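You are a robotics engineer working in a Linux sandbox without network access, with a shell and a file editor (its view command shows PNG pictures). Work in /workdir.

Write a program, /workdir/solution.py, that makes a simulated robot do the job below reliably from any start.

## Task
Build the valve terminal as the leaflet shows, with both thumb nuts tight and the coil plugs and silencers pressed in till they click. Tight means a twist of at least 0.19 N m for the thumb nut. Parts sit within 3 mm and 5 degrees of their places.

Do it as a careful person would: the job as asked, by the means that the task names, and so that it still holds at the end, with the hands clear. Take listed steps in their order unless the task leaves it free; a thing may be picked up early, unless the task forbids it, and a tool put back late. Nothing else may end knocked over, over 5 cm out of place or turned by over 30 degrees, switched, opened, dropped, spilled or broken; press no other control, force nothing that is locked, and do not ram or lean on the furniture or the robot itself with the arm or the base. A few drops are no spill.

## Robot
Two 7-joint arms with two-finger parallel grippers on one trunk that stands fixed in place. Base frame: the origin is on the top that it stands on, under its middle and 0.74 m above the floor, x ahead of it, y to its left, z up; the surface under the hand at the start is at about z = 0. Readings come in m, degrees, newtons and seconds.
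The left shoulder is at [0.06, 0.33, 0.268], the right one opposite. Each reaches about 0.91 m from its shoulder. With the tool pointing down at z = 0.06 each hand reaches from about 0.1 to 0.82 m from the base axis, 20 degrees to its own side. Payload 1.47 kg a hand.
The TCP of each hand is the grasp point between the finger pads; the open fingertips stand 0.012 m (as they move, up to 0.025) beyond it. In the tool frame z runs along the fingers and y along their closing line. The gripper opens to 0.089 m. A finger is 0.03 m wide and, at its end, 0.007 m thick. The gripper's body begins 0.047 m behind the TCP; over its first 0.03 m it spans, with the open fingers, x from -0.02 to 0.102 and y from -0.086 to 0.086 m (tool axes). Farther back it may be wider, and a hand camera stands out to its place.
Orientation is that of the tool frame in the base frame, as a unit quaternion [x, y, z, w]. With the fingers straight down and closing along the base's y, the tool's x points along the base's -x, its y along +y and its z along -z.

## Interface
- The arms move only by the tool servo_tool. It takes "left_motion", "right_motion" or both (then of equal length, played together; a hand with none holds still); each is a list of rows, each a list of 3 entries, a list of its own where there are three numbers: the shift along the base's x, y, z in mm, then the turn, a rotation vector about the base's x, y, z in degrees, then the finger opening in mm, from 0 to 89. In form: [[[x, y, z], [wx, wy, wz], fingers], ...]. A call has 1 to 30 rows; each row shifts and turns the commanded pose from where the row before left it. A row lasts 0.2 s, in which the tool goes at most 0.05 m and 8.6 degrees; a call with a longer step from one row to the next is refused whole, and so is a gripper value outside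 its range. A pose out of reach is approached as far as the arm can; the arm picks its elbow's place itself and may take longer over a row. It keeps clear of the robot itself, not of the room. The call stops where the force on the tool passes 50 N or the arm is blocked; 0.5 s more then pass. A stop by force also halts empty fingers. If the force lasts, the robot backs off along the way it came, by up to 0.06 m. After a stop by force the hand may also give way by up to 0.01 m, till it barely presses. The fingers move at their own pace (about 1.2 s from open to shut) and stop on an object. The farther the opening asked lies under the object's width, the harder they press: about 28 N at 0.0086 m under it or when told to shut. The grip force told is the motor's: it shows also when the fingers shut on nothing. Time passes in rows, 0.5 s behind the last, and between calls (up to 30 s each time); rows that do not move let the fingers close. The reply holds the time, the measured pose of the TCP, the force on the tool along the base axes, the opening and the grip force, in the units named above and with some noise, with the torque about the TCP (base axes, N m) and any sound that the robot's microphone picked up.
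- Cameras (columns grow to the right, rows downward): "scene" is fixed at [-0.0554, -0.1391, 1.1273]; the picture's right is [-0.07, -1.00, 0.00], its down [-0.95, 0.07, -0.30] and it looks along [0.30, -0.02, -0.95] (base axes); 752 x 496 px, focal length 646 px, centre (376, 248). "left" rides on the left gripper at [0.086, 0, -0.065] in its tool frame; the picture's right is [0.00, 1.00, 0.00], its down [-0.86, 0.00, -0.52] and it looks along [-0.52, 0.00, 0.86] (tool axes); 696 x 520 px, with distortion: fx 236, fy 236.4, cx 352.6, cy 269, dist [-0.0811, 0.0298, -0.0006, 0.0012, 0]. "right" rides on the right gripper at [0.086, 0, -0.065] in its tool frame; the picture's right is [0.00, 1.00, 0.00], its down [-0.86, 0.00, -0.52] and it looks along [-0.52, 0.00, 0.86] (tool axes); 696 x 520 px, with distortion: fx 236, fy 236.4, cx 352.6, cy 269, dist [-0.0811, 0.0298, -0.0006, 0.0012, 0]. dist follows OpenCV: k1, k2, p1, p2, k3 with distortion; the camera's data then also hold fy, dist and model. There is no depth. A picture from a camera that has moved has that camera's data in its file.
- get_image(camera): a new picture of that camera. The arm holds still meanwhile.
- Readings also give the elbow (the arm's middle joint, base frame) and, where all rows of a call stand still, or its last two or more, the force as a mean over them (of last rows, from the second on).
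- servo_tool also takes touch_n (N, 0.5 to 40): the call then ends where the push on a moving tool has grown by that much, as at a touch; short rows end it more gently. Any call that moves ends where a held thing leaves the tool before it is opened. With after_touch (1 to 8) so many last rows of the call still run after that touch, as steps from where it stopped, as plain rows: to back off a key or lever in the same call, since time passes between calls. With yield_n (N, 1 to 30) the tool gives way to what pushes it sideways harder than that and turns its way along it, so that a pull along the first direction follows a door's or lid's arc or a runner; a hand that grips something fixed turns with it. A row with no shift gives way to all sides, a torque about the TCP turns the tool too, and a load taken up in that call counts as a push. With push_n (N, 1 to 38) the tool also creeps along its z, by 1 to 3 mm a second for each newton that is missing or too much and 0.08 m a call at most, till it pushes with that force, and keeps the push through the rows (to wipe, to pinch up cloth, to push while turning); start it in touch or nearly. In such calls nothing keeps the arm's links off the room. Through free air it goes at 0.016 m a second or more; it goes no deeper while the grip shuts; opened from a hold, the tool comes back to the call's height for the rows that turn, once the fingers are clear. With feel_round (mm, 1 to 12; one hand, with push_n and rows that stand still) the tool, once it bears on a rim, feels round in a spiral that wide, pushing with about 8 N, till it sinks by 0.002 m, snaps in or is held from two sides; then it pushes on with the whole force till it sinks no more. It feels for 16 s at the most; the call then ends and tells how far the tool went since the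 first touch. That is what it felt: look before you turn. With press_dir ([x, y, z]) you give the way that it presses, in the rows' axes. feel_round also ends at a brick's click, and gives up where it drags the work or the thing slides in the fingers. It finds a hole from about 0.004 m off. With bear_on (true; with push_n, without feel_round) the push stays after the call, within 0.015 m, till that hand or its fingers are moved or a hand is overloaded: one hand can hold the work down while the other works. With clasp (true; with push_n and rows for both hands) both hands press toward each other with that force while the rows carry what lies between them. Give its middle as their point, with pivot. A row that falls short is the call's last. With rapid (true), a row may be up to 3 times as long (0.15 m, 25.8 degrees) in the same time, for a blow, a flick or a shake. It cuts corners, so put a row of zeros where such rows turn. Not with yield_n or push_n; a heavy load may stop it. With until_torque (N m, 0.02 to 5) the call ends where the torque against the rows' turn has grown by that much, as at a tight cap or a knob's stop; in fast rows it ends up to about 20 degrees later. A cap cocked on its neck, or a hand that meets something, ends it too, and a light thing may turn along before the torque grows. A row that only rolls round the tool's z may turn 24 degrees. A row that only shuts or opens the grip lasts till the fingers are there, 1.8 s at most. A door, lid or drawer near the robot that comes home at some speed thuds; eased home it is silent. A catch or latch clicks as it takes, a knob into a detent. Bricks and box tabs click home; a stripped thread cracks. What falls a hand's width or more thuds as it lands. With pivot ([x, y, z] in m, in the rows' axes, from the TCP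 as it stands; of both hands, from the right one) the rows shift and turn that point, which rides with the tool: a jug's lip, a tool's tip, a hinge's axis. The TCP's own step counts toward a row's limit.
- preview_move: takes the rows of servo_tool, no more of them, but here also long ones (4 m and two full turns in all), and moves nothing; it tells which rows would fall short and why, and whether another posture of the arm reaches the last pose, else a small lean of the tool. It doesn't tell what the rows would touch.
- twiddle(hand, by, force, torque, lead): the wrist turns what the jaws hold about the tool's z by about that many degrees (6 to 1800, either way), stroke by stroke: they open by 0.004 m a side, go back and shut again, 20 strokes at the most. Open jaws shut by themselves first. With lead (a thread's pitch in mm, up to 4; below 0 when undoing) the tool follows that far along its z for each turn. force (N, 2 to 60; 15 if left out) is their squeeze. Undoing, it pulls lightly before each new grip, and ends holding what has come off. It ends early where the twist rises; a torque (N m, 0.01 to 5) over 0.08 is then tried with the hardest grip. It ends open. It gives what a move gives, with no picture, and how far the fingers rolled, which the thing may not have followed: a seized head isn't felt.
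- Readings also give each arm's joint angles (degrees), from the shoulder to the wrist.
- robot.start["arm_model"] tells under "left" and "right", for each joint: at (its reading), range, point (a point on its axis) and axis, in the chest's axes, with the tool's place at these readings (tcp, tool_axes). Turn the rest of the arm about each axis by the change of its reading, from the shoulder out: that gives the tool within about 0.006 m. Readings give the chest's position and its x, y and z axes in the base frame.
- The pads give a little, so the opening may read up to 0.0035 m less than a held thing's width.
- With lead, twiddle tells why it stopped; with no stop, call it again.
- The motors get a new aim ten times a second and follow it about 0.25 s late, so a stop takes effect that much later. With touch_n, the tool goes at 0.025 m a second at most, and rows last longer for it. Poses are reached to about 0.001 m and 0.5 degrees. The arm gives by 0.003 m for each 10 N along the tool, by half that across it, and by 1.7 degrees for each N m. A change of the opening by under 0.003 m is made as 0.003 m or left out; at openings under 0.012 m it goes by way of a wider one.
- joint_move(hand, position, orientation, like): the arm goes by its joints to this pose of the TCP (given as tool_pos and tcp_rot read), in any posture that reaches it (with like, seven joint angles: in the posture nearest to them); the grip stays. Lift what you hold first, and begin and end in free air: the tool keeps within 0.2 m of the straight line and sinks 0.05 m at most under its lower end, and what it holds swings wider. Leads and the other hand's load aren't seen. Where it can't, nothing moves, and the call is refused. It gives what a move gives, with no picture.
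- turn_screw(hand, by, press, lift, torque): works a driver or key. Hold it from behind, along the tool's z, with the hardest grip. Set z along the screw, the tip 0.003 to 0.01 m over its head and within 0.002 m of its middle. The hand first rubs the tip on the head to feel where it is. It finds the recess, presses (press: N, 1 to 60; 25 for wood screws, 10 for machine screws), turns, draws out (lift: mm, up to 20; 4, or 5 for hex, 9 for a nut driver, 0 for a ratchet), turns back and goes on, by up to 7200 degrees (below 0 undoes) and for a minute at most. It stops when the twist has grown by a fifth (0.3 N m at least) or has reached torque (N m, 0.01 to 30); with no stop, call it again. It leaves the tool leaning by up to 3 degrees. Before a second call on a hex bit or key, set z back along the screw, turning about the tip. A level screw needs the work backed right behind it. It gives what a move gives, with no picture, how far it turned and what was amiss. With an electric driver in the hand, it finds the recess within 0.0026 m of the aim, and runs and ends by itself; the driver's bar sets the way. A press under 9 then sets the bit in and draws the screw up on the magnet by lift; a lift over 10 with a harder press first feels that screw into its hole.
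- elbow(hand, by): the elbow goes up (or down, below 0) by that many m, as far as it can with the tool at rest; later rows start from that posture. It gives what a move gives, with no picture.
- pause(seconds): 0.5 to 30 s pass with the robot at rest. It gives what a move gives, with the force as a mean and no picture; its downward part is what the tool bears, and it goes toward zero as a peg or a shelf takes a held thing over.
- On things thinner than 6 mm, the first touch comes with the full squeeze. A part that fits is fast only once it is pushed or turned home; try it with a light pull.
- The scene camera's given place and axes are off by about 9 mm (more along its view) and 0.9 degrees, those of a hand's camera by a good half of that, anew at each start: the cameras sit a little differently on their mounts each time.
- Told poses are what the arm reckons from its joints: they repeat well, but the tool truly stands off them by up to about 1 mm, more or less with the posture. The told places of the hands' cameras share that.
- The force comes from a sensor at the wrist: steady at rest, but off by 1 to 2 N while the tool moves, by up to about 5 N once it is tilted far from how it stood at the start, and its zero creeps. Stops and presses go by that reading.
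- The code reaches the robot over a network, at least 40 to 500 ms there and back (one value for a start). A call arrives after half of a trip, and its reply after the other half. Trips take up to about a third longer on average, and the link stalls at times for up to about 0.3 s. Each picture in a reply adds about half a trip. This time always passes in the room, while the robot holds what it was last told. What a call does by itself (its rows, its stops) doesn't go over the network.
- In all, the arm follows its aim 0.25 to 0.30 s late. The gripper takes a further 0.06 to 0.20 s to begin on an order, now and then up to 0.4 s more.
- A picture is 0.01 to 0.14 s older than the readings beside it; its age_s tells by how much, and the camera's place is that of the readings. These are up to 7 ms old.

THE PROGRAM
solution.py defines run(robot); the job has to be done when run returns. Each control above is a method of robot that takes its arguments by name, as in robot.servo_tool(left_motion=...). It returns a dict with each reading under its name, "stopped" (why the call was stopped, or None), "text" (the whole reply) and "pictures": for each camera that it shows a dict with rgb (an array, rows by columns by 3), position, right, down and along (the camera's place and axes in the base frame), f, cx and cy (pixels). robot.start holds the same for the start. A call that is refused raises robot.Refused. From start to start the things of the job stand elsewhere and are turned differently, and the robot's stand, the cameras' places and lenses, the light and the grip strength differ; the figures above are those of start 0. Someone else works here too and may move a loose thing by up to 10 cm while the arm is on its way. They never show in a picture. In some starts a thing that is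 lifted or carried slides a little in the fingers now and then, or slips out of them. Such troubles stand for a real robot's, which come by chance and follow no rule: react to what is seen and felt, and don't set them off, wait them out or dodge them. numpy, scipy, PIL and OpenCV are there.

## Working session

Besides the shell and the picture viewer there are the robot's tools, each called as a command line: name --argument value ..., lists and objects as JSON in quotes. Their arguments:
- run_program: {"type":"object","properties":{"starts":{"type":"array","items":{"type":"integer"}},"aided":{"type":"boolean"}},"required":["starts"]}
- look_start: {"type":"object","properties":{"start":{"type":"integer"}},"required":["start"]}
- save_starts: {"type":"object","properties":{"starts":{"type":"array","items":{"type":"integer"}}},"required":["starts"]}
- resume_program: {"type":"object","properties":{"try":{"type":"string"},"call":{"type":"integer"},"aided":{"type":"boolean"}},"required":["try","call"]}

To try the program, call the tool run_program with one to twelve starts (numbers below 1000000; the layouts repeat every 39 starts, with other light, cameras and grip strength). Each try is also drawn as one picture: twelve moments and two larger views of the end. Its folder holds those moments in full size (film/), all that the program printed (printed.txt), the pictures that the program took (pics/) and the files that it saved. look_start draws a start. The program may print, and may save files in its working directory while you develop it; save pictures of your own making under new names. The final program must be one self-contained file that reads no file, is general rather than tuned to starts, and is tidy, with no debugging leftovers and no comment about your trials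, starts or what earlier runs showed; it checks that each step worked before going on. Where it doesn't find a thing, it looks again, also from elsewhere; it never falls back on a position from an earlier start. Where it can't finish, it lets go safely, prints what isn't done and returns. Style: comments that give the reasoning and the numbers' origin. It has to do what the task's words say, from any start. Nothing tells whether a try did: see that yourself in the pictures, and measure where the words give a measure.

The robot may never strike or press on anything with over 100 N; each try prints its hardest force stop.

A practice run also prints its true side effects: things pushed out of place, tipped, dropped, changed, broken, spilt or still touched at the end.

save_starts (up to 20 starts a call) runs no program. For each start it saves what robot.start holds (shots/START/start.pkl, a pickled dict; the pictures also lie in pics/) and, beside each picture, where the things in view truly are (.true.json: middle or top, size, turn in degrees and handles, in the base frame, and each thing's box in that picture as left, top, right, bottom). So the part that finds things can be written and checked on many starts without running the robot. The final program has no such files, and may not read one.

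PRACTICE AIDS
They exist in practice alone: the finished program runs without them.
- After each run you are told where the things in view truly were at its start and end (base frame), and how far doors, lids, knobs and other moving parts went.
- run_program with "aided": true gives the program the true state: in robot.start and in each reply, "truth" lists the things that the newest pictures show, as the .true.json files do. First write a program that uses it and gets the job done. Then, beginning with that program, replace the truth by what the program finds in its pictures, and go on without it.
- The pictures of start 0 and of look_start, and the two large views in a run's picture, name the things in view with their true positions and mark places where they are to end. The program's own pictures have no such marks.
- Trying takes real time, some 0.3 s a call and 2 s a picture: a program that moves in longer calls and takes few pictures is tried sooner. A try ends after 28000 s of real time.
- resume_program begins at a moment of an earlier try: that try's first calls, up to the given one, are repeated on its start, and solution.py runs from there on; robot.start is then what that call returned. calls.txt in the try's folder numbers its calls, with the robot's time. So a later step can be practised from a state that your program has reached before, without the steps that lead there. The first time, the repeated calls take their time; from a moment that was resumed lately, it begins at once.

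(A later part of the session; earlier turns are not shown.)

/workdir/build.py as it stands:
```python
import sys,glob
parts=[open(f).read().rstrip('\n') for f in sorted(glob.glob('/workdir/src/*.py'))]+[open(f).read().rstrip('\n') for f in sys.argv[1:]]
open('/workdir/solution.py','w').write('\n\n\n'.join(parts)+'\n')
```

```bash
cd /workdir && export OMP_NUM_THREADS=1 && rm -rf /tmp/src_032 && cp -r src /tmp/src_032 && python build.py dev/dbg.py && python -c "import ast;ast.parse(open('solution.py').read())" && tail -5 solution.py | cut -c1-150 && (nohup python dev/simplan.py fall "range(0,20)" 300 > /tmp/sp_fall.txt 2>&1 &) && (nohup python dev/simplan.py move "range(0,20)" 400 > /tmp/sp_move.txt 2>&1 &)
```

```text
_run = run
def run(robot):
    try: _run(robot)
    except Exception: log(traceback.format_exc()); raise
    finally: print('real %.0f cpu %.0f sim %.0f calls %d pics %d fitted %d' % (time.time() - G['t0'], time.process_time(), G['job'].rig.arms[0].readin
```

run_program --starts '[161,200,170,20,21,22,23,24,25,26,27,28]' --aided true

```text
start 161: the program ran to its end; ended at 1559 s after 724 calls; force stops 0; side effects: none; picture: runs/032_start161/film.png
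truly, at the start (base frame, m): solenoid valve middle [0.171, -0.101, 0.03], turned 130.0 degrees; solenoid valve middle [0.249, 0.074, 0.03], turned -6.0 degrees; solenoid valve middle [0.066, -0.088, 0.03], turned -15.0 degrees; solenoid valve middle [0.32, 0.007, 0.03], turned -11.0 degrees; blanking block middle [0.088, 0.129, 0.015], turned -178.0 degrees; clamp bar middle [0.362, -0.178, 0.005], turned 93.0 degrees; thumb nut middle [0.346, -0.671, 0.009], turned -161.0 degrees; silencer middle [0.568, -0.496, 0.008], turned -11.0 degrees; silencer middle [0.393, -0.383, 0.008], turned -47.0 degrees; coil plug middle [0.07, -0.587, 0.009], turned 122.0 degrees; coil plug middle [0.319, -0.473, 0.009], turned -17.0 degrees; coil plug middle [0.197, -0.724, 0.009], turned -176.0 degrees; coil plug middle [0.189, -0.381, 0.009], turned -8.0 degrees; leaflet middle [0.576, -0.223, 0.133], turned -83.0 degrees
truly, at the end (base frame, m): solenoid valve middle [0.3, -0.158, 0.06], turned -90.0 degrees; solenoid valve middle [0.3, -0.302, 0.059], turned -90.0 degrees; solenoid valve middle [0.3, -0.23, 0.06], turned -90.0 degrees; solenoid valve middle [0.3, -0.194, 0.06], turned -90.0 degrees; blanking block middle [0.3, -0.266, 0.045], turned -90.0 degrees; clamp bar middle [0.289, -0.231, 0.065], turned 90.0 degrees; thumb nut middle [0.288, -0.108, 0.079], turned 1.0 degrees; thumb nut middle [0.288, -0.352, 0.078], turned 166.0 degrees; silencer middle [0.318, -0.385, 0.057], turned -108.0 degrees; silencer middle [0.318, -0.075, 0.057], turned 123.0 degrees; coil plug middle [0.316, -0.302, 0.095], turned 1.0 degrees; coil plug middle [0.316, -0.194, 0.096], turned 0.0 degrees; coil plug middle [0.316, -0.158, 0.096], turned 89.0 degrees; coil plug middle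 [0.316, -0.23, 0.095], turned -1.0 degrees
fitting the blanking block in station 4: the blanking block is not between the fingers
fitting the right thumb nut: no free way for the arm
fitting the right thumb nut: no free way for the arm
real 2048 cpu 154 sim 1559 calls 724 pics 119 fitted 14

start 200: the program ran to its end; ended at 1952 s after 788 calls; force stops 0; side effects: none; picture: runs/032_start200/film.png
truly, at the start (base frame, m): solenoid valve middle [0.171, -0.101, 0.03], turned 130.0 degrees; solenoid valve middle [0.249, 0.074, 0.03], turned -6.0 degrees; solenoid valve middle [0.066, -0.088, 0.03], turned -15.0 degrees; solenoid valve middle [0.32, 0.007, 0.03], turned -11.0 degrees; blanking block middle [0.088, 0.129, 0.015], turned -178.0 degrees; clamp bar middle [0.362, -0.178, 0.005], turned 93.0 degrees; thumb nut middle [0.346, -0.671, 0.009], turned -161.0 degrees; silencer middle [0.568, -0.495, 0.008], turned -11.0 degrees; silencer middle [0.393, -0.383, 0.008], turned -47.0 degrees; coil plug middle [0.07, -0.587, 0.009], turned 122.0 degrees; coil plug middle [0.319, -0.473, 0.009], turned -17.0 degrees; coil plug middle [0.197, -0.724, 0.009], turned -176.0 degrees; coil plug middle [0.189, -0.381, 0.009], turned -8.0 degrees; leaflet middle [0.576, -0.223, 0.133], turned -83.0 degrees
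truly, at the end (base frame, m): solenoid valve middle [0.3, -0.158, 0.059], turned -90.0 degrees; solenoid valve middle [0.3, -0.302, 0.06], turned -89.0 degrees; solenoid valve middle [0.3, -0.23, 0.06], turned -90.0 degrees; solenoid valve middle [0.3, -0.194, 0.06], turned -90.0 degrees; blanking block middle [0.3, -0.266, 0.045], turned -90.0 degrees; clamp bar middle [0.288, -0.229, 0.065], turned 90.0 degrees; thumb nut middle [0.288, -0.108, 0.078], turned -98.0 degrees; thumb nut middle [0.288, -0.352, 0.079], turned 168.0 degrees; silencer middle [0.318, -0.385, 0.057], turned -109.0 degrees; silencer middle [0.318, -0.075, 0.057], turned 142.0 degrees; coil plug middle [0.316, -0.302, 0.096], turned -1.0 degrees; coil plug middle [0.316, -0.194, 0.095], turned -1.0 degrees; coil plug middle [0.316, -0.158, 0.095], turned 90.0 degrees; coil plug middle [0.316, -0.23, 0.095], turned 0.0 degrees
fitting the blanking block in station 4: the hand did not get through (stopped in row 4 (left hand): the held thing left the tool)
fitting the right thumb nut: no free way for the arm
real 2582 cpu 143 sim 1952 calls 788 pics 130 fitted 14

start 170: the program ran to its end; ended at 1583 s after 730 calls; force stops 0; side effects: none; picture: runs/032_start170/film.png
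truly, at the start (base frame, m): solenoid valve middle [0.086, 0.149, 0.03], turned 85.0 degrees; solenoid valve middle [0.164, 0.132, 0.03], turned -22.0 degrees; solenoid valve middle [0.403, 0.429, 0.03], turned -22.0 degrees; solenoid valve middle [0.336, 0.305, 0.03], turned -124.0 degrees; blanking block middle [0.51, 0.393, 0.015], turned 7.0 degrees; clamp bar middle [0.233, 0.066, 0.005], turned -95.0 degrees; thumb nut middle [0.363, -0.034, 0.009], turned 52.0 degrees; thumb nut middle [0.159, 0.046, 0.009], turned 36.0 degrees; silencer middle [0.066, -0.206, 0.008], turned -108.0 degrees; silencer middle [0.207, -0.304, 0.008], turned -122.0 degrees; coil plug middle [0.165, -0.068, 0.009], turned 124.0 degrees; coil plug middle [0.277, -0.245, 0.009], turned -125.0 degrees; coil plug middle [0.198, -0.15, 0.009], turned -174.0 degrees; coil plug middle [0.245, -0.156, 0.009], turned 23.0 degrees; silencer holder middle [0.395, -0.22, 0.009], turned -90.0 degrees; leaflet middle [0.563, 0.014, 0.133], turned -93.0 degrees
truly, at the end (base frame, m): solenoid valve middle [0.3, 0.07, 0.06], turned -90.0 degrees; solenoid valve middle [0.3, -0.002, 0.06], turned -90.0 degrees; solenoid valve middle [0.3, 0.142, 0.059], turned -90.0 degrees; solenoid valve middle [0.3, 0.106, 0.06], turned -90.0 degrees; blanking block middle [0.3, 0.034, 0.045], turned -89.0 degrees; clamp bar middle [0.288, 0.07, 0.065], turned 90.0 degrees; thumb nut middle [0.288, -0.052, 0.079], turned -112.0 degrees; thumb nut middle [0.288, 0.192, 0.078], turned 170.0 degrees; silencer middle [0.318, 0.225, 0.057], turned -5.0 degrees; silencer middle [0.318, -0.085, 0.057], turned -17.0 degrees; coil plug middle [0.316, 0.106, 0.095], turned 1.0 degrees; coil plug middle [0.316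, -0.002, 0.095], turned 0.0 degrees; coil plug middle [0.316, 0.07, 0.096], turned 0.0 degrees; coil plug middle [0.316, 0.142, 0.095], turned -180.0 degrees
fitting the clamp bar: the clamp bar lies otherwise than it seemed
real 2156 cpu 120 sim 1583 calls 730 pics 122 fitted 14

start 20: the program ran to its end; ended at 1537 s after 713 calls; force stops 0; side effects: none; picture: runs/032_start20/film.png
truly, at the start (base frame, m): solenoid valve middle [0.269, 0.394, 0.03], turned -79.0 degrees; solenoid valve middle [0.297, 0.499, 0.03], turned 52.0 degrees; solenoid valve middle [0.466, 0.419, 0.03], turned 18.0 degrees; solenoid valve middle [0.351, 0.285, 0.03], turned 94.0 degrees; blanking block middle [0.207, 0.239, 0.015], turned -39.0 degrees; clamp bar middle [0.074, -0.122, 0.005], turned 172.0 degrees; thumb nut middle [0.37, -0.067, 0.009], turned 6.0 degrees; thumb nut middle [0.363, -0.141, 0.009], turned -9.0 degrees; silencer middle [0.245, -0.225, 0.008], turned 112.0 degrees; silencer middle [0.344, -0.207, 0.008], turned 62.0 degrees; coil plug middle [0.184, 0.168, 0.009], turned 68.0 degrees; coil plug middle [0.149, -0.253, 0.009], turned -68.0 degrees; coil plug middle [0.23, 0.064, 0.009], turned -160.0 degrees; coil plug middle [0.102, -0.205, 0.009], turned 102.0 degrees; leaflet middle [0.54, 0.074, 0.133], turned -87.0 degrees; silencer holder middle [0.395, -0.22, 0.009], turned -90.0 degrees
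truly, at the end (base frame, m): solenoid valve middle [0.3, 0.07, 0.06], turned -90.0 degrees; solenoid valve middle [0.3, -0.002, 0.059], turned -90.0 degrees; solenoid valve middle [0.3, 0.142, 0.06], turned -91.0 degrees; solenoid valve middle [0.3, 0.106, 0.06], turned -90.0 degrees; blanking block middle [0.3, 0.034, 0.045], turned 90.0 degrees; clamp bar middle [0.289, 0.069, 0.065], turned 90.0 degrees; thumb nut middle [0.288, 0.192, 0.078], turned 90.0 degrees; thumb nut middle [0.288, -0.052, 0.078], turned -176.0 degrees; silencer middle [0.318, 0.225, 0.057], turned 79.0 degrees; silencer middle [0.318, -0.085, 0.057], turned -9.0 degrees; coil plug middle [0.316, 0.106, 0.095], turned -1.0 degrees; coil plug middle [0.316, -0.002, 0.095], turned -180.0 degrees; coil plug middle [0.316, 0.142, 0.096], turned -1.0 degrees; coil plug middle [0.316, 0.07, 0.095], turned 0.0 degrees
fitting the coil plug in station 1: the coil plug lies otherwise than it seemed
fitting the coil plug in station 2: the robot refuses the way
real 2052 cpu 102 sim 1537 calls 713 pics 112 fitted 14

start 21: the program ran to its end; ended at 1614 s after 693 calls; force stops 0; side effects: none; picture: runs/032_start21/film.png
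truly, at the start (base frame, m): solenoid valve middle [0.196, 0.595, 0.03], turned 116.0 degrees; solenoid valve middle [0.048, 0.225, 0.03], turned 134.0 degrees; solenoid valve middle [0.426, 0.512, 0.03], turned 124.0 degrees; solenoid valve middle [0.384, 0.168, 0.03], turned -103.0 degrees; blanking block middle [0.399, 0.235, 0.015], turned 68.0 degrees; clamp bar middle [0.089, -0.101, 0.005], turned 169.0 degrees; thumb nut middle [0.449, -0.18, 0.009], turned 167.0 degrees; silencer middle [0.371, -0.286, 0.008], turned -145.0 degrees; silencer middle [0.282, -0.173, 0.008], turned -116.0 degrees; coil plug middle [0.151, 0.05, 0.009], turned -54.0 degrees; coil plug middle [0.221, -0.233, 0.009], turned -172.0 degrees; coil plug middle [0.456, -0.134, 0.009], turned 110.0 degrees; leaflet middle [0.56, 0.174, 0.133], turned -89.0 degrees; silencer holder middle [0.395, -0.12, 0.009], turned -90.0 degrees
truly, at the end (base frame, m): solenoid valve middle [0.3, 0.17, 0.06], turned -90.0 degrees; solenoid valve middle [0.3, 0.098, 0.059], turned -90.0 degrees; solenoid valve middle [0.3, 0.242, 0.06], turned -90.0 degrees; solenoid valve middle [0.3, 0.206, 0.06], turned -90.0 degrees; blanking block middle [0.3, 0.134, 0.045], turned 90.0 degrees; clamp bar middle [0.289, 0.171, 0.065], turned 90.0 degrees; thumb nut middle [0.288, 0.292, 0.078], turned -31.0 degrees; thumb nut middle [0.288, 0.048, 0.078], turned -106.0 degrees; silencer middle [0.318, 0.325, 0.057], turned 91.0 degrees; silencer middle [0.318, 0.015, 0.057], turned -160.0 degrees; coil plug middle [0.316, 0.206, 0.096], turned -90.0 degrees; coil plug middle [0.316, 0.098, 0.095], turned -93.0 degrees; coil plug middle [0.316, 0.17, 0.095], turned -1.0 degrees; coil plug middle [0.316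, 0.242, 0.096], turned 0.0 degrees; sensor carton middle [0.245, -0.8, 0.009], turned -6.0 degrees
fitting the clamp bar: the hand did not get through (stopped in row 6 (left hand): the force on the tool changed by as much as was asked)
real 2069 cpu 98 sim 1614 calls 693 pics 114 fitted 14

start 22: the program ran to its end; ended at 1490 s after 712 calls; force stops 0; side effects: none; picture: runs/032_start22/film.png
truly, at the start (base frame, m): solenoid valve middle [0.372, 0.128, 0.03], turned -39.0 degrees; solenoid valve middle [0.305, 0.318, 0.03], turned 157.0 degrees; solenoid valve middle [0.495, 0.32, 0.03], turned -123.0 degrees; solenoid valve middle [0.217, 0.366, 0.03], turned -130.0 degrees; blanking block middle [0.384, 0.436, 0.015], turned 66.0 degrees; clamp bar middle [0.157, 0.209, 0.005], turned 88.0 degrees; thumb nut middle [0.381, -0.002, 0.009], turned 168.0 degrees; thumb nut middle [0.156, -0.009, 0.009], turned -56.0 degrees; silencer middle [0.346, -0.412, 0.008], turned -42.0 degrees; silencer middle [0.324, -0.313, 0.008], turned -123.0 degrees; coil plug middle [0.466, -0.234, 0.009], turned 51.0 degrees; coil plug middle [0.088, -0.104, 0.009], turned 40.0 degrees; coil plug middle [0.403, -0.235, 0.009], turned 11.0 degrees; coil plug middle [0.264, -0.355, 0.009], turned 12.0 degrees; silencer holder middle [0.395, -0.32, 0.009], turned -90.0 degrees; leaflet middle [0.575, 0.02, 0.133], turned -90.0 degrees
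truly, at the end (base frame, m): solenoid valve middle [0.3, -0.03, 0.06], turned -90.0 degrees; solenoid valve middle [0.3, 0.006, 0.06], turned -90.0 degrees; solenoid valve middle [0.3, 0.042, 0.059], turned -90.0 degrees; solenoid valve middle [0.3, -0.102, 0.06], turned -90.0 degrees; blanking block middle [0.3, -0.066, 0.045], turned -90.0 degrees; clamp bar middle [0.288, -0.029, 0.065], turned 90.0 degrees; thumb nut middle [0.288, 0.092, 0.078], turned 83.0 degrees; thumb nut middle [0.288, -0.152, 0.079], turned -48.0 degrees; silencer middle [0.318, 0.125, 0.057], turned -4.0 degrees; silencer middle [0.318, -0.185, 0.057], turned 45.0 degrees; coil plug middle [0.316, -0.102, 0.095], turned 1.0 degrees; coil plug middle [0.316, 0.042, 0.095], turned 1.0 degrees; coil plug middle [0.316, -0.03, 0.095], turned 0.0 degrees; coil plug middle [0.316, 0.006, 0.095], turned 1.0 degrees
pressing in the coil plug in station 1: the coil plug is not seen on its place
real 2004 cpu 88 sim 1490 calls 712 pics 115 fitted 14

start 23: the program ran to its end; ended at 1544 s after 718 calls; force stops 0; side effects: none; picture: runs/032_start23/film.png
truly, at the start (base frame, m): solenoid valve middle [0.316, 0.239, 0.03], turned -72.0 degrees; solenoid valve middle [0.484, 0.244, 0.03], turned -71.0 degrees; solenoid valve middle [0.39, 0.02, 0.03], turned -49.0 degrees; solenoid valve middle [0.413, 0.156, 0.03], turned -147.0 degrees; blanking block middle [0.298, 0.185, 0.015], turned -87.0 degrees; clamp bar middle [0.147, -0.022, 0.005], turned -114.0 degrees; thumb nut middle [0.353, -0.215, 0.009], turned -74.0 degrees; thumb nut middle [0.505, -0.369, 0.009], turned -13.0 degrees; silencer middle [0.333, -0.411, 0.008], turned -112.0 degrees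; silencer middle [0.257, -0.262, 0.008], turned 99.0 degrees; coil plug middle [0.24, -0.5, 0.009], turned 79.0 degrees; coil plug middle [0.122, -0.227, 0.009], turned -1.0 degrees; coil plug middle [0.386, -0.166, 0.009], turned 135.0 degrees; coil plug middle [0.27, -0.33, 0.009], turned -24.0 degrees; leaflet middle [0.564, -0.11, 0.133], turned -81.0 degrees; silencer holder middle [0.395, -0.32, 0.009], turned -90.0 degrees
truly, at the end (base frame, m): solenoid valve middle [0.3, -0.03, 0.06], turned -90.0 degrees; solenoid valve middle [0.3, 0.006, 0.06], turned -90.0 degrees; solenoid valve middle [0.3, 0.042, 0.059], turned -90.0 degrees; solenoid valve middle [0.3, -0.102, 0.06], turned -89.0 degrees; blanking block middle [0.3, -0.066, 0.045], turned -90.0 degrees; clamp bar middle [0.287, -0.03, 0.065], turned 90.0 degrees; thumb nut middle [0.288, -0.152, 0.079], turned -15.0 degrees; thumb nut middle [0.288, 0.092, 0.078], turned -20.0 degrees; silencer middle [0.318, 0.125, 0.057], turned 13.0 degrees; silencer middle [0.318, -0.185, 0.057], turned -20.0 degrees; coil plug middle [0.316, -0.102, 0.095], turned 1.0 degrees; coil plug middle [0.316, 0.042, 0.095], turned 180.0 degrees; coil plug middle [0.316, -0.03, 0.095], turned -1.0 degrees; coil plug middle [0.316, 0.006, 0.095], turned -179.0 degrees
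fitting the right thumb nut: the thumb nut lies otherwise than it seemed
fitting the right silencer: the silencer lies otherwise than it seemed
fitting the right silencer: the silencer lies otherwise than it seemed
real 2048 cpu 105 sim 1544 calls 718 pics 117 fitted 14

start 24: the program ran to its end; ended at 1564 s after 660 calls; force stops 0; side effects: none; picture: runs/032_start24/film.png
truly, at the start (base frame, m): solenoid valve middle [0.196, 0.156, 0.03], turned 141.0 degrees; solenoid valve middle [0.233, -0.004, 0.03], turned -127.0 degrees; solenoid valve middle [0.357, 0.167, 0.03], turned -109.0 degrees; solenoid valve middle [0.152, -0.128, 0.03], turned 5.0 degrees; blanking block middle [0.133, 0.018, 0.015], turned -8.0 degrees; clamp bar middle [0.4, -0.091, 0.005], turned 91.0 degrees; thumb nut middle [0.359, -0.233, 0.009], turned -9.0 degrees; thumb nut middle [0.27, -0.456, 0.009], turned 131.0 degrees; silencer middle [0.469, -0.525, 0.008], turned -73.0 degrees; silencer middle [0.4, -0.621, 0.008], turned -64.0 degrees; coil plug middle [0.182, -0.441, 0.009], turned 128.0 degrees; coil plug middle [0.189, -0.206, 0.009], turned 65.0 degrees; coil plug middle [0.104, -0.526, 0.009], turned 22.0 degrees; coil plug middle [0.231, -0.589, 0.009], turned -100.0 degrees; leaflet middle [0.55, -0.236, 0.133], turned -95.0 degrees
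truly, at the end (base frame, m): solenoid valve middle [0.3, -0.23, 0.06], turned -90.0 degrees; solenoid valve middle [0.3, -0.302, 0.06], turned -90.0 degrees; solenoid valve middle [0.3, -0.158, 0.06], turned -90.0 degrees; solenoid valve middle [0.3, -0.194, 0.06], turned -90.0 degrees; blanking block middle [0.3, -0.266, 0.045], turned 90.0 degrees; clamp bar middle [0.288, -0.231, 0.065], turned 90.0 degrees; thumb nut middle [0.288, -0.352, 0.078], turned -164.0 degrees; thumb nut middle [0.288, -0.108, 0.078], turned 147.0 degrees; silencer middle [0.318, -0.075, 0.057], turned 124.0 degrees; silencer middle [0.318, -0.385, 0.057], turned -125.0 degrees; coil plug middle [0.316, -0.302, 0.095], turned 0.0 degrees; coil plug middle [0.316, -0.23, 0.095], turned -1.0 degrees; coil plug middle [0.316, -0.194, 0.095], turned 0.0 degrees; coil plug middle [0.316, -0.158, 0.096], turned 90.0 degrees
real 2042 cpu 84 sim 1564 calls 660 pics 107 fitted 14

start 25: the program ran to its end; ended at 277 s after 142 calls; force stops 0; side effects: none; picture: runs/032_start25/film.png
truly, at the start (base frame, m): solenoid valve middle [0.402, 0.467, 0.03], turned 167.0 degrees; solenoid valve middle [0.307, 0.443, 0.03], turned -57.0 degrees; solenoid valve middle [0.159, 0.315, 0.03], turned 174.0 degrees; solenoid valve middle [0.475, 0.533, 0.03], turned -166.0 degrees; blanking block middle [0.161, 0.526, 0.015], turned 0.0 degrees; clamp bar middle [0.112, 0.024, 0.005], turned -110.0 degrees; thumb nut middle [0.447, -0.296, 0.009], turned 175.0 degrees; thumb nut middle [0.294, -0.096, 0.009], turned -151.0 degrees; silencer middle [0.246, -0.342, 0.008], turned -59.0 degrees; coil plug middle [0.216, 0.129, 0.009], turned 95.0 degrees; coil plug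 middle [0.551, -0.114, 0.009], turned -34.0 degrees; coil plug middle [0.344, -0.062, 0.009], turned -17.0 degrees; coil plug middle [0.242, -0.111, 0.009], turned -139.0 degrees; leaflet middle [0.512, 0.166, 0.133], turned -92.0 degrees; silencer holder middle [0.395, -0.12, 0.009], turned -90.0 degrees
truly, at the end (base frame, m): solenoid valve middle [0.3, 0.242, 0.06], turned -90.0 degrees; solenoid valve middle [0.307, 0.443, 0.03], turned -57.0 degrees; solenoid valve middle [0.159, 0.315, 0.03], turned 174.0 degrees; solenoid valve middle [0.3, 0.206, 0.06], turned -90.0 degrees; blanking block middle [0.161, 0.526, 0.015], turned 0.0 degrees; clamp bar middle [0.112, 0.024, 0.005], turned -110.0 degrees; thumb nut middle [0.447, -0.296, 0.009], turned 175.0 degrees; silencer middle [0.246, -0.342, 0.008], turned -59.0 degrees; silencer middle [0.124, -0.248, 0.008], turned 166.0 degrees; coil plug middle [0.216, 0.129, 0.009], turned 95.0 degrees; coil plug middle [0.551, -0.114, 0.009], turned -34.0 degrees; coil plug middle [0.344, -0.062, 0.009], turned -17.0 degrees; coil plug middle [0.242, -0.111, 0.009], turned -139.0 degrees; sensor carton middle [0.245, -0.8, 0.009], turned -6.0 degrees
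fitting the white valve in station 3: there is no way to get hold of the white valve
fitting the white valve in station 3: there is no way to get hold of the white valve
fitting the white valve in station 3: there is no way to get hold of the white valve
fitting the white valve in station 3: there is no way to get hold of the white valve
fitting the white valve in station 3: there is no way to get hold of the white valve
Stopped: fitting the white valve in station 3 does not succeed. Not done: fitting the white valve in station 3, fitting the blue valve in station 5, fitting the blanking block in station 4, fitting the clamp bar, fitting the left thumb nut, running down the left thumb nut, fitting the right thumb nut, running down the right thumb nut, tightening the right thumb nut, tightening the left thumb nut, retightening the right thumb nut, fitting the coil plug in station 1, pressing in the coil plug in station 1, fitting the coil plug in station 2, pressing in the coil plug in station 2, fitting the coil plug in station 3, pressing in the coil plug in station 3, fitting the coil plug in station 5, pressing in the coil plug in station 5, fitting the left silencer, pressing in the left silencer, fitting the right silencer, pressing in the right silencer.
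real 431 cpu 44 sim 277 calls 142 pics 33 fitted 2

start 26: the program ran to its end; ended at 1859 s after 849 calls; force stops 0; side effects: none; picture: runs/032_start26/film.png
truly, at the start (base frame, m): solenoid valve middle [0.213, 0.369, 0.03], turned -79.0 degrees; solenoid valve middle [0.318, 0.395, 0.03], turned -160.0 degrees; solenoid valve middle [0.494, 0.476, 0.03], turned 69.0 degrees; solenoid valve middle [0.382, 0.292, 0.03], turned 88.0 degrees; blanking block middle [0.171, 0.216, 0.015], turned -40.0 degrees; clamp bar middle [0.221, 0.026, 0.005], turned -92.0 degrees; thumb nut middle [0.378, 0.151, 0.009], turned 158.0 degrees; thumb nut middle [0.293, -0.17, 0.009], turned 143.0 degrees; silencer middle [0.494, -0.264, 0.008], turned -55.0 degrees; silencer middle [0.477, -0.175, 0.008], turned 136.0 degrees; coil plug middle [0.176, 0.147, 0.009], turned -131.0 degrees; coil plug middle [0.386, -0.124, 0.009], turned -91.0 degrees; coil plug middle [0.224, -0.423, 0.009], turned -111.0 degrees; coil plug middle [0.142, -0.241, 0.009], turned 54.0 degrees; leaflet middle [0.534, 0.07, 0.133], turned -90.0 degrees; silencer holder middle [0.395, -0.22, 0.009], turned -90.0 degrees
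truly, at the end (base frame, m): solenoid valve middle [0.3, 0.07, 0.06], turned -90.0 degrees; solenoid valve middle [0.3, -0.002, 0.059], turned -90.0 degrees; solenoid valve middle [0.3, 0.142, 0.06], turned -90.0 degrees; solenoid valve middle [0.3, 0.106, 0.06], turned -90.0 degrees; blanking block middle [0.3, 0.034, 0.045], turned 90.0 degrees; clamp bar middle [0.289, 0.071, 0.065], turned -90.0 degrees; thumb nut middle [0.288, 0.192, 0.078], turned -87.0 degrees; thumb nut middle [0.288, -0.052, 0.078], turned 85.0 degrees; silencer middle [0.318, 0.225, 0.057], turned -25.0 degrees; silencer middle [0.318, -0.085, 0.057], turned -43.0 degrees; coil plug middle [0.316, 0.07, 0.095], turned -1.0 degrees; coil plug middle [0.316, 0.142, 0.096], turned -179.0 degrees; coil plug middle [0.316, -0.002, 0.095], turned 180.0 degrees; coil plug middle [0.316, 0.106, 0.095], turned -91.0 degrees
fitting the white valve in station 3: the arm was stopped on its way
fitting the white valve in station 3: the arm was stopped on its way
fitting the blanking block in station 4: the hand did not get through (stopped in row 2 (right hand): the force on the tool changed by as much as was asked)
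fitting the clamp bar: the hand did not get through (stopped in row 6 (left hand): the force on the tool changed by as much as was asked)
real 2423 cpu 148 sim 1859 calls 849 pics 139 fitted 14

start 27: the program ran to its end; ended at 1408 s after 688 calls; force stops 0; side effects: none; picture: runs/032_start27/film.png
truly, at the start (base frame, m): solenoid valve middle [0.212, 0.434, 0.03], turned -41.0 degrees; solenoid valve middle [0.011, 0.412, 0.03], turned 71.0 degrees; solenoid valve middle [0.237, 0.51, 0.03], turned -172.0 degrees; solenoid valve middle [0.334, 0.627, 0.03], turned 133.0 degrees; blanking block middle [0.346, 0.479, 0.015], turned 142.0 degrees; clamp bar middle [0.177, 0.192, 0.005], turned -94.0 degrees; thumb nut middle [0.077, -0.046, 0.009], turned -39.0 degrees; silencer middle [0.069, 0.207, 0.008], turned 164.0 degrees; silencer middle [0.277, -0.069, 0.008], turned 145.0 degrees; coil plug middle [0.317, -0.231, 0.009], turned 141.0 degrees; coil plug middle [0.125, -0.071, 0.009], turned 97.0 degrees; coil plug middle [0.385, -0.287, 0.009], turned -32.0 degrees; coil plug middle [0.158, 0.01, 0.009], turned 69.0 degrees; silencer holder middle [0.345, -0.12, 0.009], turned -90.0 degrees; leaflet middle [0.42, 0.185, 0.133], turned -95.0 degrees
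truly, at the end (base frame, m): 
fitting the blue valve in station 2: the hand did not get through (out of reach)
fitting the blue valve in station 2: the hand did not get through (out of reach)
fitting the left thumb nut: there is no way to get hold of the thumb nut
fitting the left thumb nut: there is no way to get hold of the thumb nut
fitting the left thumb nut: there is no way to get hold of the thumb nut
fitting the left thumb nut: there is no way to get hold of the thumb nut
fitting the left thumb nut: there is no way to get hold of the thumb nut
Stopped: fitting the left thumb nut does not succeed. Not done: fitting the left thumb nut, running down the left thumb nut, fitting the right thumb nut, running down the right thumb nut, tightening the right thumb nut, tightening the left thumb nut, retightening the right thumb nut, fitting the coil plug in station 1, pressing in the coil plug in station 1, fitting the coil plug in station 2, pressing in the coil plug in station 2, fitting the coil plug in station 3, pressing in the coil plug in station 3, fitting the coil plug in station 5, pressing in the coil plug in station 5, fitting the left silencer, pressing in the left silencer, fitting the right silencer, pressing in the right silencer.
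real 7141 cpu 5413 sim 1408 calls 688 pics 117 fitted 6

start 28: the program ran to its end; ended at 1765 s after 875 calls; force stops 0; side effects: none; picture: runs/032_start28/film.png
truly, at the start (base frame, m): solenoid valve middle [0.182, 0.526, 0.03], turned -3.0 degrees; solenoid valve middle [0.438, 0.234, 0.03], turned 122.0 degrees; solenoid valve middle [0.293, 0.399, 0.03], turned -21.0 degrees; solenoid valve middle [0.217, 0.328, 0.03], turned -95.0 degrees; blanking block middle [0.379, 0.453, 0.015], turned 58.0 degrees; clamp bar middle [0.188, 0.145, 0.005], turned -85.0 degrees; thumb nut middle [0.068, -0.098, 0.009], turned -128.0 degrees; thumb nut middle [0.331, -0.291, 0.009], turned 152.0 degrees; silencer middle [0.429, 0.169, 0.008], turned 44.0 degrees; silencer middle [0.36, -0.047, 0.009], turned 13.0 degrees; coil plug middle [0.247, -0.114, 0.009], turned -52.0 degrees; coil plug middle [0.288, -0.359, 0.009], turned -136.0 degrees; coil plug middle [0.45, -0.102, 0.009], turned 54.0 degrees; coil plug middle [0.123, -0.026, 0.009], turned -170.0 degrees; leaflet middle [0.581, 0.102, 0.133], turned -90.0 degrees; silencer holder middle [0.395, -0.17, 0.009], turned -90.0 degrees
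truly, at the end (base frame, m): solenoid valve middle [0.3, 0.12, 0.06], turned -90.0 degrees; solenoid valve middle [0.3, 0.156, 0.06], turned -90.0 degrees; solenoid valve middle [0.3, 0.192, 0.06], turned -90.0 degrees; solenoid valve middle [0.3, 0.048, 0.06], turned -90.0 degrees; blanking block middle [0.3, 0.085, 0.045], turned -90.0 degrees; clamp bar middle [0.287, 0.121, 0.065], turned -90.0 degrees; thumb nut middle [0.288, -0.002, 0.078], turned 116.0 degrees; thumb nut middle [0.288, 0.242, 0.078], turned -170.0 degrees; silencer middle [0.318, 0.275, 0.057], turned 118.0 degrees; silencer middle [0.318, -0.035, 0.057], turned -17.0 degrees; coil plug middle [0.316, 0.192, 0.096], turned 0.0 degrees; coil plug middle [0.316, 0.048, 0.095], turned 0.0 degrees; coil plug middle [0.316, 0.156, 0.095], turned 0.0 degrees; coil plug middle [0.316, 0.121, 0.095], turned -91.0 degrees
fitting the blue valve in station 2: the hand did not get through (stopped in row 4 (left hand): the held thing left the tool)
fitting the blanking block in station 4: the hand did not get through (stopped in row 4 (left hand): the held thing left the tool)
fitting the coil plug in station 2: no free way for the arm
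fitting the coil plug in station 3: the arm was stopped on its way
real 2363 cpu 146 sim 1765 calls 875 pics 155 fitted 14
```

```bash
cd /workdir; grep -vE "^  #" runs/032_start25/log.txt | grep -vE "^   (measure|manifold|low|hold|locate)" | cut -c1-330 | head -70
```

```text
   obs 7 things 16.8s  +holde(397,-121,9|90,0 s0.5 t2.3) +white(159,314,30|174,0 s0.1 t1.9) +coil (345,-63,9|71,90 s0.6 t2.2) +thumb(295,-98,9|162,0 s0.6 t2.3) +clamp(113,23,5|-110,0 s0.4 t1.8) +coil (216,128,9|-174,90 s0.8 t2.4) +coil (243,-113,9|-45,90 s0.5 t2.0)
   obs 10 things 13.4s  +blank(161,526,15|2,0 s0.5 t2.2) +white(402,468,30|167,0 s0.7 t2.2) +blue (307,442,30|-56,0 s0.7 t2.2) +white(160,314,30|174,0 s0.2 t1.8)
   obs 10 things 6.6s  +white(160,314,30|173,0 s0.4 t1.9) +clamp(113,23,5|-110,0 s0.7 t2.1)
   obs 10 things 3.8s  +white(160,315,30|174,0 s0.8 t2.5)
   obs 11 things 6.0s  +blue (473,531,30|-165,0 s0.1 t1.8) +coil (344,-62,9|73,90 s0.8 t2.7) +thumb(294,-96,9|161,0 s0.7 t2.3)
   obs 11 things 3.2s  
   obs 12 things 1.5s  +coil (550,-112,9|56,90 s0.3 t1.9)
BEGUN M [300.24 169.8 ] -89.8 8 tent [514.57 165.66] [array([ 0.3 , -6.  , -0.33,  0.09, -0.12,  0.38]), array([ 0.3 , -2.66, -7.39, -0.29,  0.58, -0.2 ])]
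SEARCH
   obs 14 things 3.4s  +holde(394,-120,9|-90,0 s0.7 t2.5) +coil (550,-113,9|54,90 s0.6 t2.3) +coil (241,-110,9|-48,90 s0.7 t2.3) +thumb(446,-296,9|61,0 s0.8 t2.3) +silen(245,-343,8|-43,93 s0.9 t2.2)
SEARCH
   obs 14 things 1.1s  +blue (475,533,30|-165,0 s0.7 t2.0)
SEARCH
   obs 14 things 3.2s  +white(401,467,30|167,0 s0.9 t2.6) +blue (474,533,30|-165,0 s1.0 t2.3)
SEARCH
   obs 14 things 0.1s  
SEARCH
   obs 14 things 1.4s  
SEARCH
   obs 15 things 0.8s  +silen(125,-247,8|-103,93 s0.6 t2.0)
DONE making room 145s
PICK white valve [401. 467.  30.] left fits cost 0 2 29 real 242
   obs 15 things 3.4s  +blank(161,526,15|0,0 s0.8 t2.6) +white(401,468,30|167,0 s1.3 t2.7) +blue (474,534,30|-166,0 s1.4 t2.4) +blue (306,443,30|-56,0 s1.0 t2.5)
SEAT white valve in station 1 True from [ 0.13 -0.02  8.78 -0.13  0.01  0.1 ] to [ 0.53 -0.02  0.48 -0.13  0.01  0.1 ]
DONE fitting the white valve in station 1 202s
PICK blue valve [474. 534.  30.] left fits cost 12 1 38 real 312
   obs 15 things 3.3s  +blue (475,532,30|-166,0 s1.4 t2.6)
SEAT blue valve in station 2 True from [ 0.2  -0.23  8.86 -0.15  0.02 -0.09] to [ 0.9  -0.13  0.86 -0.15  0.02 -0.09]
DONE fitting the blue valve in station 2 244s
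SAY fitting the white valve in station 3: there is no way to get hold of the white valve
   obs 15 things 0.9s  
AGAIN fitting the white valve in station 3 244s
INSPECTED white valve [159.95 314.67  29.6 ]
AGAIN fitting the white valve in station 3 244s
   obs 15 things 2.0s  +white(159,315,30|174,0 s0.8 t2.3)
INSPECTED white valve [159.95 314.67  29.6 ]
AGAIN fitting the white valve in station 3 251s
SAY fitting the white valve in station 3: there is no way to get hold of the white valve
   obs 15 things 1.8s  
AGAIN fitting the white valve in station 3 251s
INSPECTED white valve [158.56 314.95  29.6 ]
AGAIN fitting the white valve in station 3 251s
   obs 15 things 2.4s  +white(159,315,30|173,0 s0.8 t2.2)
INSPECTED white valve [158.56 314.95  29.6 ]
AGAIN fitting the white valve in station 3 256s
SAY fitting the white valve in station 3: there is no way to get hold of the white valve
   obs 15 things 1.4s  
AGAIN fitting the white valve in station 3 256s
INSPECTED white valve [158.68 314.8   29.6 ]
AGAIN fitting the white valve in station 3 256s
   obs 15 things 1.4s  +white(159,315,30|173,0 s0.8 t2.2)
INSPECTED white valve [158.68 314.8   29.6 ]
AGAIN fitting the white valve in station 3 260s
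SAY fitting the white valve in station 3: there is no way to get hold of the white valve
   obs 15 things 0.8s  
AGAIN fitting the white valve in station 3 260s
INSPECTED white valve [158.68 314.84  29.6 ]
AGAIN fitting the white valve in station 3 260s
   obs 15 things 1.7s  +white(159,315,30|173,0 s0.8 t2.2)
INSPECTED white valve [158.68 314.84  29.6 ]
AGAIN fitting the white valve in station 3 265s
SAY fitting the white valve in station 3: there is no way to get hold of the white valve
   obs 15 things 1.1s  
AGAIN fitting the white valve in station 3 265s
SAY Stopped: fitting the white valve in station 3 does not succeed. Not done: fitting the white valve in station 3, fitting the blue valve in station 5, fitting the blanking block in station 4, fitting the clamp bar, fitting the left thumb nut, running down the left thumb nut, fitting the right thumb nut, running down the right 
   obs 15 things 1.0s  
SAY real 431 cpu 44 sim 277 calls 142 pics 33 fitted 2
```

```bash
cd /workdir && cat /tmp/sp_fall.txt /tmp/sp_move.txt | cut -c1-200 | grep -E "False|^n |leeways"
```

```text
1 301 white valve in station 1 rest 5 [139. 354.  17.] [-284. -160.   17.] False [] 0.3s
15 315 right thumb nut rest 0 [ -54. -285.    9.] [609.  60.   9.] False ['noroute', 'noroute', 'noroute'] 68.9s
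16 316 coil plug in station 2 rest 1 [ 131. -295.   14.] [ 215. -118.   14.] False [] 0.6s
19 319 coil plug in station 2 rest 1 [ 55. -26.  14.] [  98. -247.   14.] False [] 6.3s
n 278 fail 4 moves Counter({2: 142, 1: 72, 3: 58, 0: 3, 4: 3}) flipped 0 noroute 4 time 6.1 max 103.9
leeways Counter({70: 519, inf: 10}) height pct [144.18 167.15 181.31 774.04] len [ 236.69  484.08  685.17 2700.13] time [ 0.16  0.7   1.42 16.29]
6 406 coil plug in station 3 rest 0 [ 3. 98.  9.] [ -29. -247.    9.] False ['drag r [58. 39.  0.] lean 25 c27', 'drag r [11. 17.  0.] lean 25 c18'] 10.8s
7 407 clamp bar rest 0 [ 75. 190.   5.] [ -70. -225.    5.] False ['drag r [-11. -17.   0.] lean 25 c16'] 45.3s
17 417 coil plug in station 3 rest 0 [  49. -248.    9.] [ 317. -252.    9.] False [] 1.5s
18 418 blue valve in station 2 rest 0 [147. 362.  30.] [-191. -154.   30.] False [] 0.8s
n 278 fail 4 moves Counter({1: 168, 2: 105, 3: 2, 0: 2, 4: 1}) flipped 0 noroute 1 time 3.3 max 45.3
leeways Counter({70: 369, inf: 5, 150: 3}) height pct [141.66 167.33 182.41 771.44] len [ 270.53  512.71  630.89 1797.64] time [0.13 0.63 2.35 6.52]
```

View /workdir/runs/032_start25/film.png

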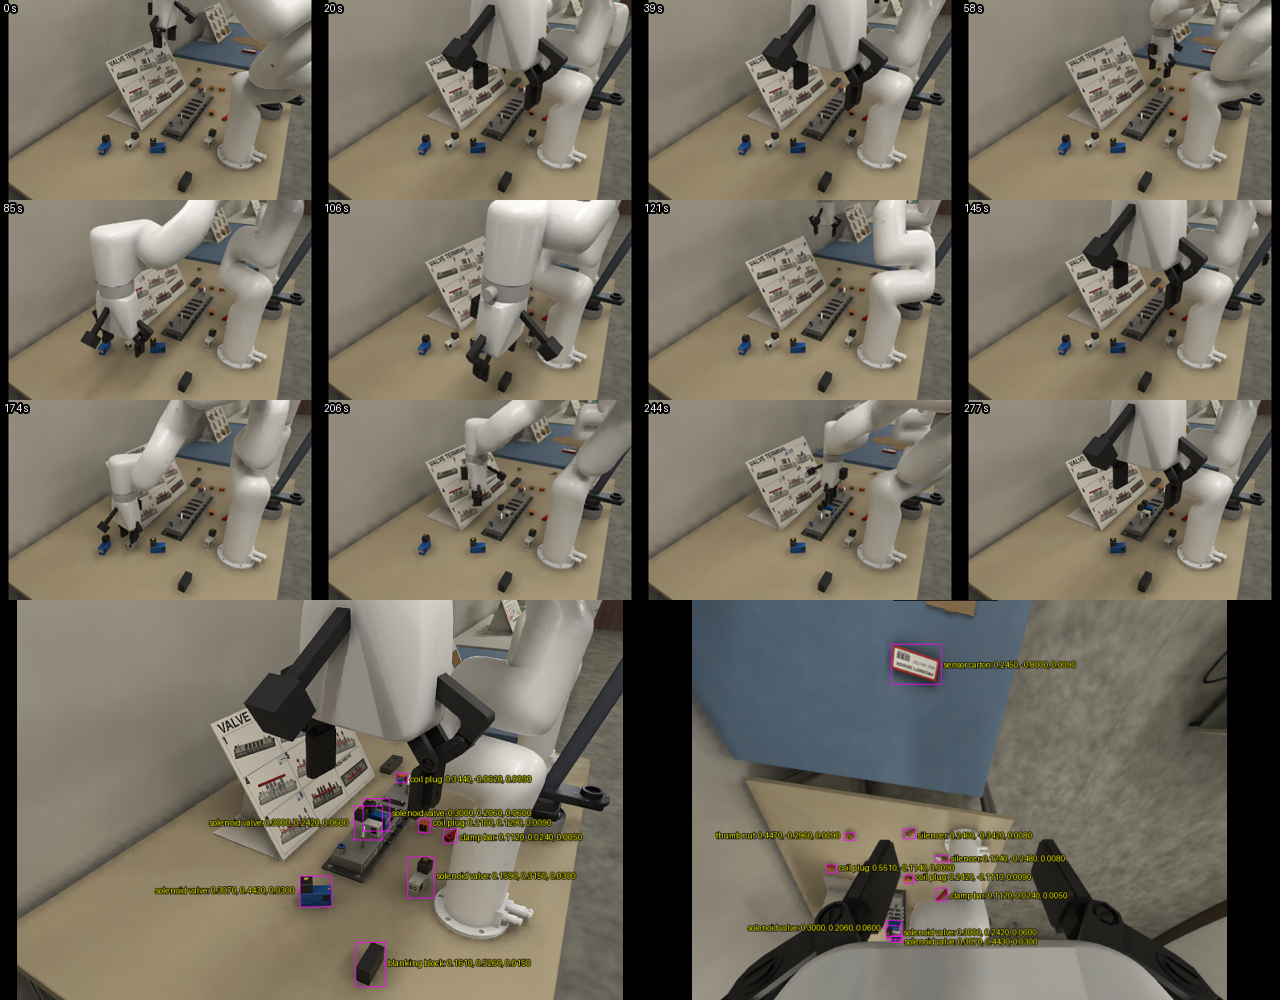

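```bash
cd /workdir && grep -vE "^  #" runs/032_start27/log.txt | grep -vE "^   (measure|manifold|low|hold|locate)" | cut -c1-250 | grep -vE "obs [0-9]+ things [0-9.]+s +$" | head -90
```

```text
   obs 7 things 24.6s  +clamp(178,192,5|-94,0 s0.9 t2.4) +thumb(77,-46,9|125,0 s0.6 t2.1) +thumb(161,-187,9|-153,0 s0.5 t2.2) +coil (125,-72,9|-174,90 s0.6 t1.9) +coil (158,9,9|159,90 s0.7 t2.0) +silen(277,-70,8|-126,93 s0.4 t1.8) +silen(72,209,8|-99
   obs 9 things 9.1s  +blank(348,477,15|-37,0 s0.6 t2.4) +blue (336,626,30|134,0 s0.5 t2.0)
   obs 11 things 12.0s  +holde(345,-120,9|89,0 s0.5 t2.3) +silen(277,-69,8|-127,93 s0.6 t1.9) +coil (319,-239,9|-15,90 s0.4 t1.6)
   obs 12 things 5.8s  +white(214,435,30|-40,0 s0.5 t2.0) +coil (158,10,9|159,90 s0.9 t2.6)
   obs 12 things 2.8s  +coil (124,-71,9|-173,90 s0.7 t2.5)
   obs 13 things 6.8s  +white(212,434,30|-41,0 s0.8 t2.2) +white(234,508,30|-163,0 s0.3 t1.6)
BEGUN M [250.24 169.67] -90.2 8 tent [421.93 183.79] [array([-5.52,  3.41, -3.68,  0.23, -0.  ,  0.76]), array([-0.46,  0.42,  5.1 , -0.39, -0.02,  0.64])]
SEARCH
   obs 13 things 4.7s  +holde(345,-120,9|90,0 s0.9 t2.6) +thumb(161,-186,9|-154,0 s0.8 t2.5) +coil (316,-232,9|-128,90 s0.8 t2.4) +thumb(77,-45,9|125,0 s0.8 t2.4) +silen(277,-69,8|-126,93 s1.0 t2.7)
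SEARCH
   obs 13 things 2.1s  +white(236,510,30|-172,0 s0.8 t2.6) +blue (334,627,30|133,0 s0.9 t2.5)
SEARCH
SEARCH
   obs 14 things 0.4s  +coil (385,-288,9|59,90 s0.8 t2.6)
SEARCH
   obs 15 things 0.9s  +blue (10,412,30|71,0 s0.8 t2.2)
PICK clamp bar [178. 192.   5.] left STAGE to [ 52. 610.   0.] cost 38 34 1 real 258
   obs 15 things 1.2s  +clamp(176,191,5|-94,0 s1.1 t2.4) +silen(68,207,8|-105,93 s1.0 t2.1)
   obs 15 things 0.5s  +clamp(51,611,5|-46,0 s1.1 t2.4)
AGAIN making room 200s
DONE making room 200s
PICK white valve [212. 434.  30.] left STAGE to [110. 110.   0.] cost 20 8 7 real 332
   obs 15 things 3.3s  +white(237,510,30|-173,0 s1.7 t2.8) +white(212,434,30|-41,0 s1.6 t2.6)
   obs 15 things 0.7s  +white(109,109,30|-135,0 s1.7 t2.6)
AGAIN fitting the white valve in station 1 233s
PICK white valve [109. 109.  30.] right fits cost 12 9 26 real 383
   obs 15 things 1.8s  +white(111,110,30|-136,0 s1.4 t2.7) +thumb(77,-46,9|124,0 s1.2 t2.4) +coil (158,10,9|159,90 s1.4 t2.7)
SEAT white valve in station 1 True from [ 0.38 -0.07  9.76  0.01 -0.23  0.2 ] to [-0.12 -1.47  1.96  1.27 -0.35  0.2 ]
DONE fitting the white valve in station 1 286s
PICK blue valve [ 10. 412.  30.] left STAGE to [189. -70.   0.] cost 20 38 12 real 457
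   REFUSED joint_move it found no way there; nothing moved [ 80. -54.  39. 135.  13. 127. -87.]
   obs 15 things 1.3s  +blue (10,412,30|72,0 s1.2 t2.4)
SAY fitting the blue valve in station 2: the hand did not get through (out of reach)
   obs 15 things 1.5s  +blue (10,412,30|72,0 s1.2 t2.6?)
AGAIN fitting the blue valve in station 2 319s
INSPECTED blue valve [ 10.34 412.06  29.6 ]
AGAIN fitting the blue valve in station 2 319s
   obs 15 things 2.7s  +blue (10,413,30|71,0 s0.7 t2.2)
INSPECTED blue valve [ 10.34 412.06  29.6 ]
AGAIN fitting the blue valve in station 2 343s
INSPECTED blue valve [ 10.08 412.61  29.6 ]
AGAIN fitting the blue valve in station 2 348s
PICK blue valve [ 10. 413.  30.] left STAGE to [ 249. -150.    0.] cost 25 58 11 real 543
   obs 15 things 1.0s  +blue (10,412,30|71,0 s1.1 t2.6)
SAY fitting the blue valve in station 2: the hand did not get through (out of reach)
   REFUSED joint_move it found no way there; nothing moved [ -17.   29.   81.  138.   -9.   80. -146.]
   REFUSED joint_move it found no way there; nothing moved [ -36.   22.   93.  138.   -4.   87. -123.]
   obs 15 things 0.9s  +blue (108,111,30|-45,0 s1.4 t2.6)
AGAIN fitting the blue valve in station 2 397s
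PICK blue valve [108. 111.  30.] right fits cost 12 2 19 real 614
   obs 15 things 1.4s  +blue (109,111,30|-45,0 s1.2 t2.5)
SEAT blue valve in station 2 True from [ 0.36  0.11  8.79 -0.14  0.03  0.09] to [ 0.06 -1.59  2.19  1.35 -0.32  0.2 ]
DONE fitting the blue valve in station 2 450s
PICK white valve [237. 510.  30.] left STAGE to [110. 110.   0.] cost 20 1 11 real 674
   obs 15 things 4.4s  +white(237,510,30|-172,0 s1.6 t2.8) +blank(346,478,15|-38,0 s1.1 t2.8)
   obs 15 things 2.7s  +white(109,109,30|-1,0 s1.7 t2.7)
AGAIN fitting the white valve in station 3 500s
PICK white valve [109. 109.  30.] right fits cost 12 5 17 real 729
   obs 15 things 3.2s  +white(111,109,30|-0,0 s1.5 t2.7)
SEAT white valve in station 3 True from [-0.73 -0.17  8.74  0.04 -0.14  0.1 ] to [-0.13 -0.77  2.14  1.19 -0.38 -0.02]
DONE fitting the white valve in station 3 556s
PICK blue valve [334. 627.  30.] left fits cost 0 1 13 real 791
   obs 15 things 2.9s  +blue (334,628,30|133,0 s1.3 t2.5)
SEAT blue valve in station 5 True from [-0.15  0.02  9.13 -0.15  0.16 -0.06] to [ 0.15  0.02  0.73 -0.15  0.16 -0.06]
DONE fitting the blue valve in station 5 602s
PICK blanking block [346. 478.  15.] left fits cost 0 8 34 real 845
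   obs 15 things 0.9s  +blank(347,479,15|-38,0 s1.2 t2.8)
SEAT blanking block in station 4 True from [-0.44  0.28  9.34  0.01 -0.14 -0.1 ] to [ 0.16 -0.62  0.14  0.01 -0.14 -0.1 ]
DONE fitting the blanking block in station 4 638s
PICK clamp bar [ 51. 611.   5.] left STAGE to [192. 590.   0.] cost 0 16 12 real 900
   obs 15 things 0.6s  +clamp(51,610,5|-46,0 s1.2 t2.5)
   obs 15 things 0.4s  +clamp(192,590,5|90,0 s1.2 t2.5)
AGAIN fitting the clamp bar 681s
PICK clamp bar [192. 590.   5.] left fits cost 0 10 34 real 941
   obs 15 things 0.6s  +clamp(192,590,5|90,0 s1.2 t2.6)
SEAT clamp bar True from [-0.28  0.26 24.54 -0.11  0.03  0.04] to [ 0.12  0.06  0.04 -0.11  0.03  0.04]
DONE fitting the clamp bar 715s
DRAG thumb nut [ 77. -46.   9.] left way [-14. -69.   0.] tool z [ 0.  0. -1.] cost 33
   obs 15 things 1.0s  +coil (125,-72,9|-173,90 s1.5 t2.7) +thumb(76,-46,9|124,0 s0.9 t2.4)
   obs 15 things 1.3s -thumb(72,-66,9|124,0 s0.0 t2.4) +thumb(160,-187,9|-156,0 s1.1 t2.4) +thumb(73,-54,11|89,38 s0.8 t2.1?)
   truth after [('mb nut', array([-2. , -6.4,  1.4]), -33.0, 38), ('l plug', array([ 48. , -25.4,   0.4]), 97.0, 90)]
AGAIN fitting the left thumb nut 764s
   obs 15 things 0.7s  +thumb(74,-52,11|-21,38 s1.2 t2.6?)
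STUDY thumb nut [ 74. -52.  11.] 4 views -> (array([ 74.3, -52.4,  11. ]), 'up', array([0.59, 0.16, 0.79]), 'yaw 54') 3s truth [('mb nut', array([ 0.7,  0.4, -1. ]), -33.0, 38)]
INSPECTED thumb nut [ 72.73 -54.45  11.  ]
AGAIN fitting the left thumb nut 779s
DRAG thumb nut [ 74. -52.  11.] left way [ 14. -69.   0.] tool z [ 0.  0. -1.] cost 34
   obs 15 things 1.0s -thumb(89,-123,11|55,38 s0.0 t0.0) +thumb(161,-187,9|-157,0 s1.5 t2.5) +thumb(70,-112,12|1,90 s1.2 t2.6?)
   truth after [('mb nut', array([ -4.3, -59.6,   2. ]), 0.0, 90), ('l plug', array([ 50.7, -18.6,  -2. ]), 97.0, 90)]
AGAIN fitting the left thumb nut 833s
```

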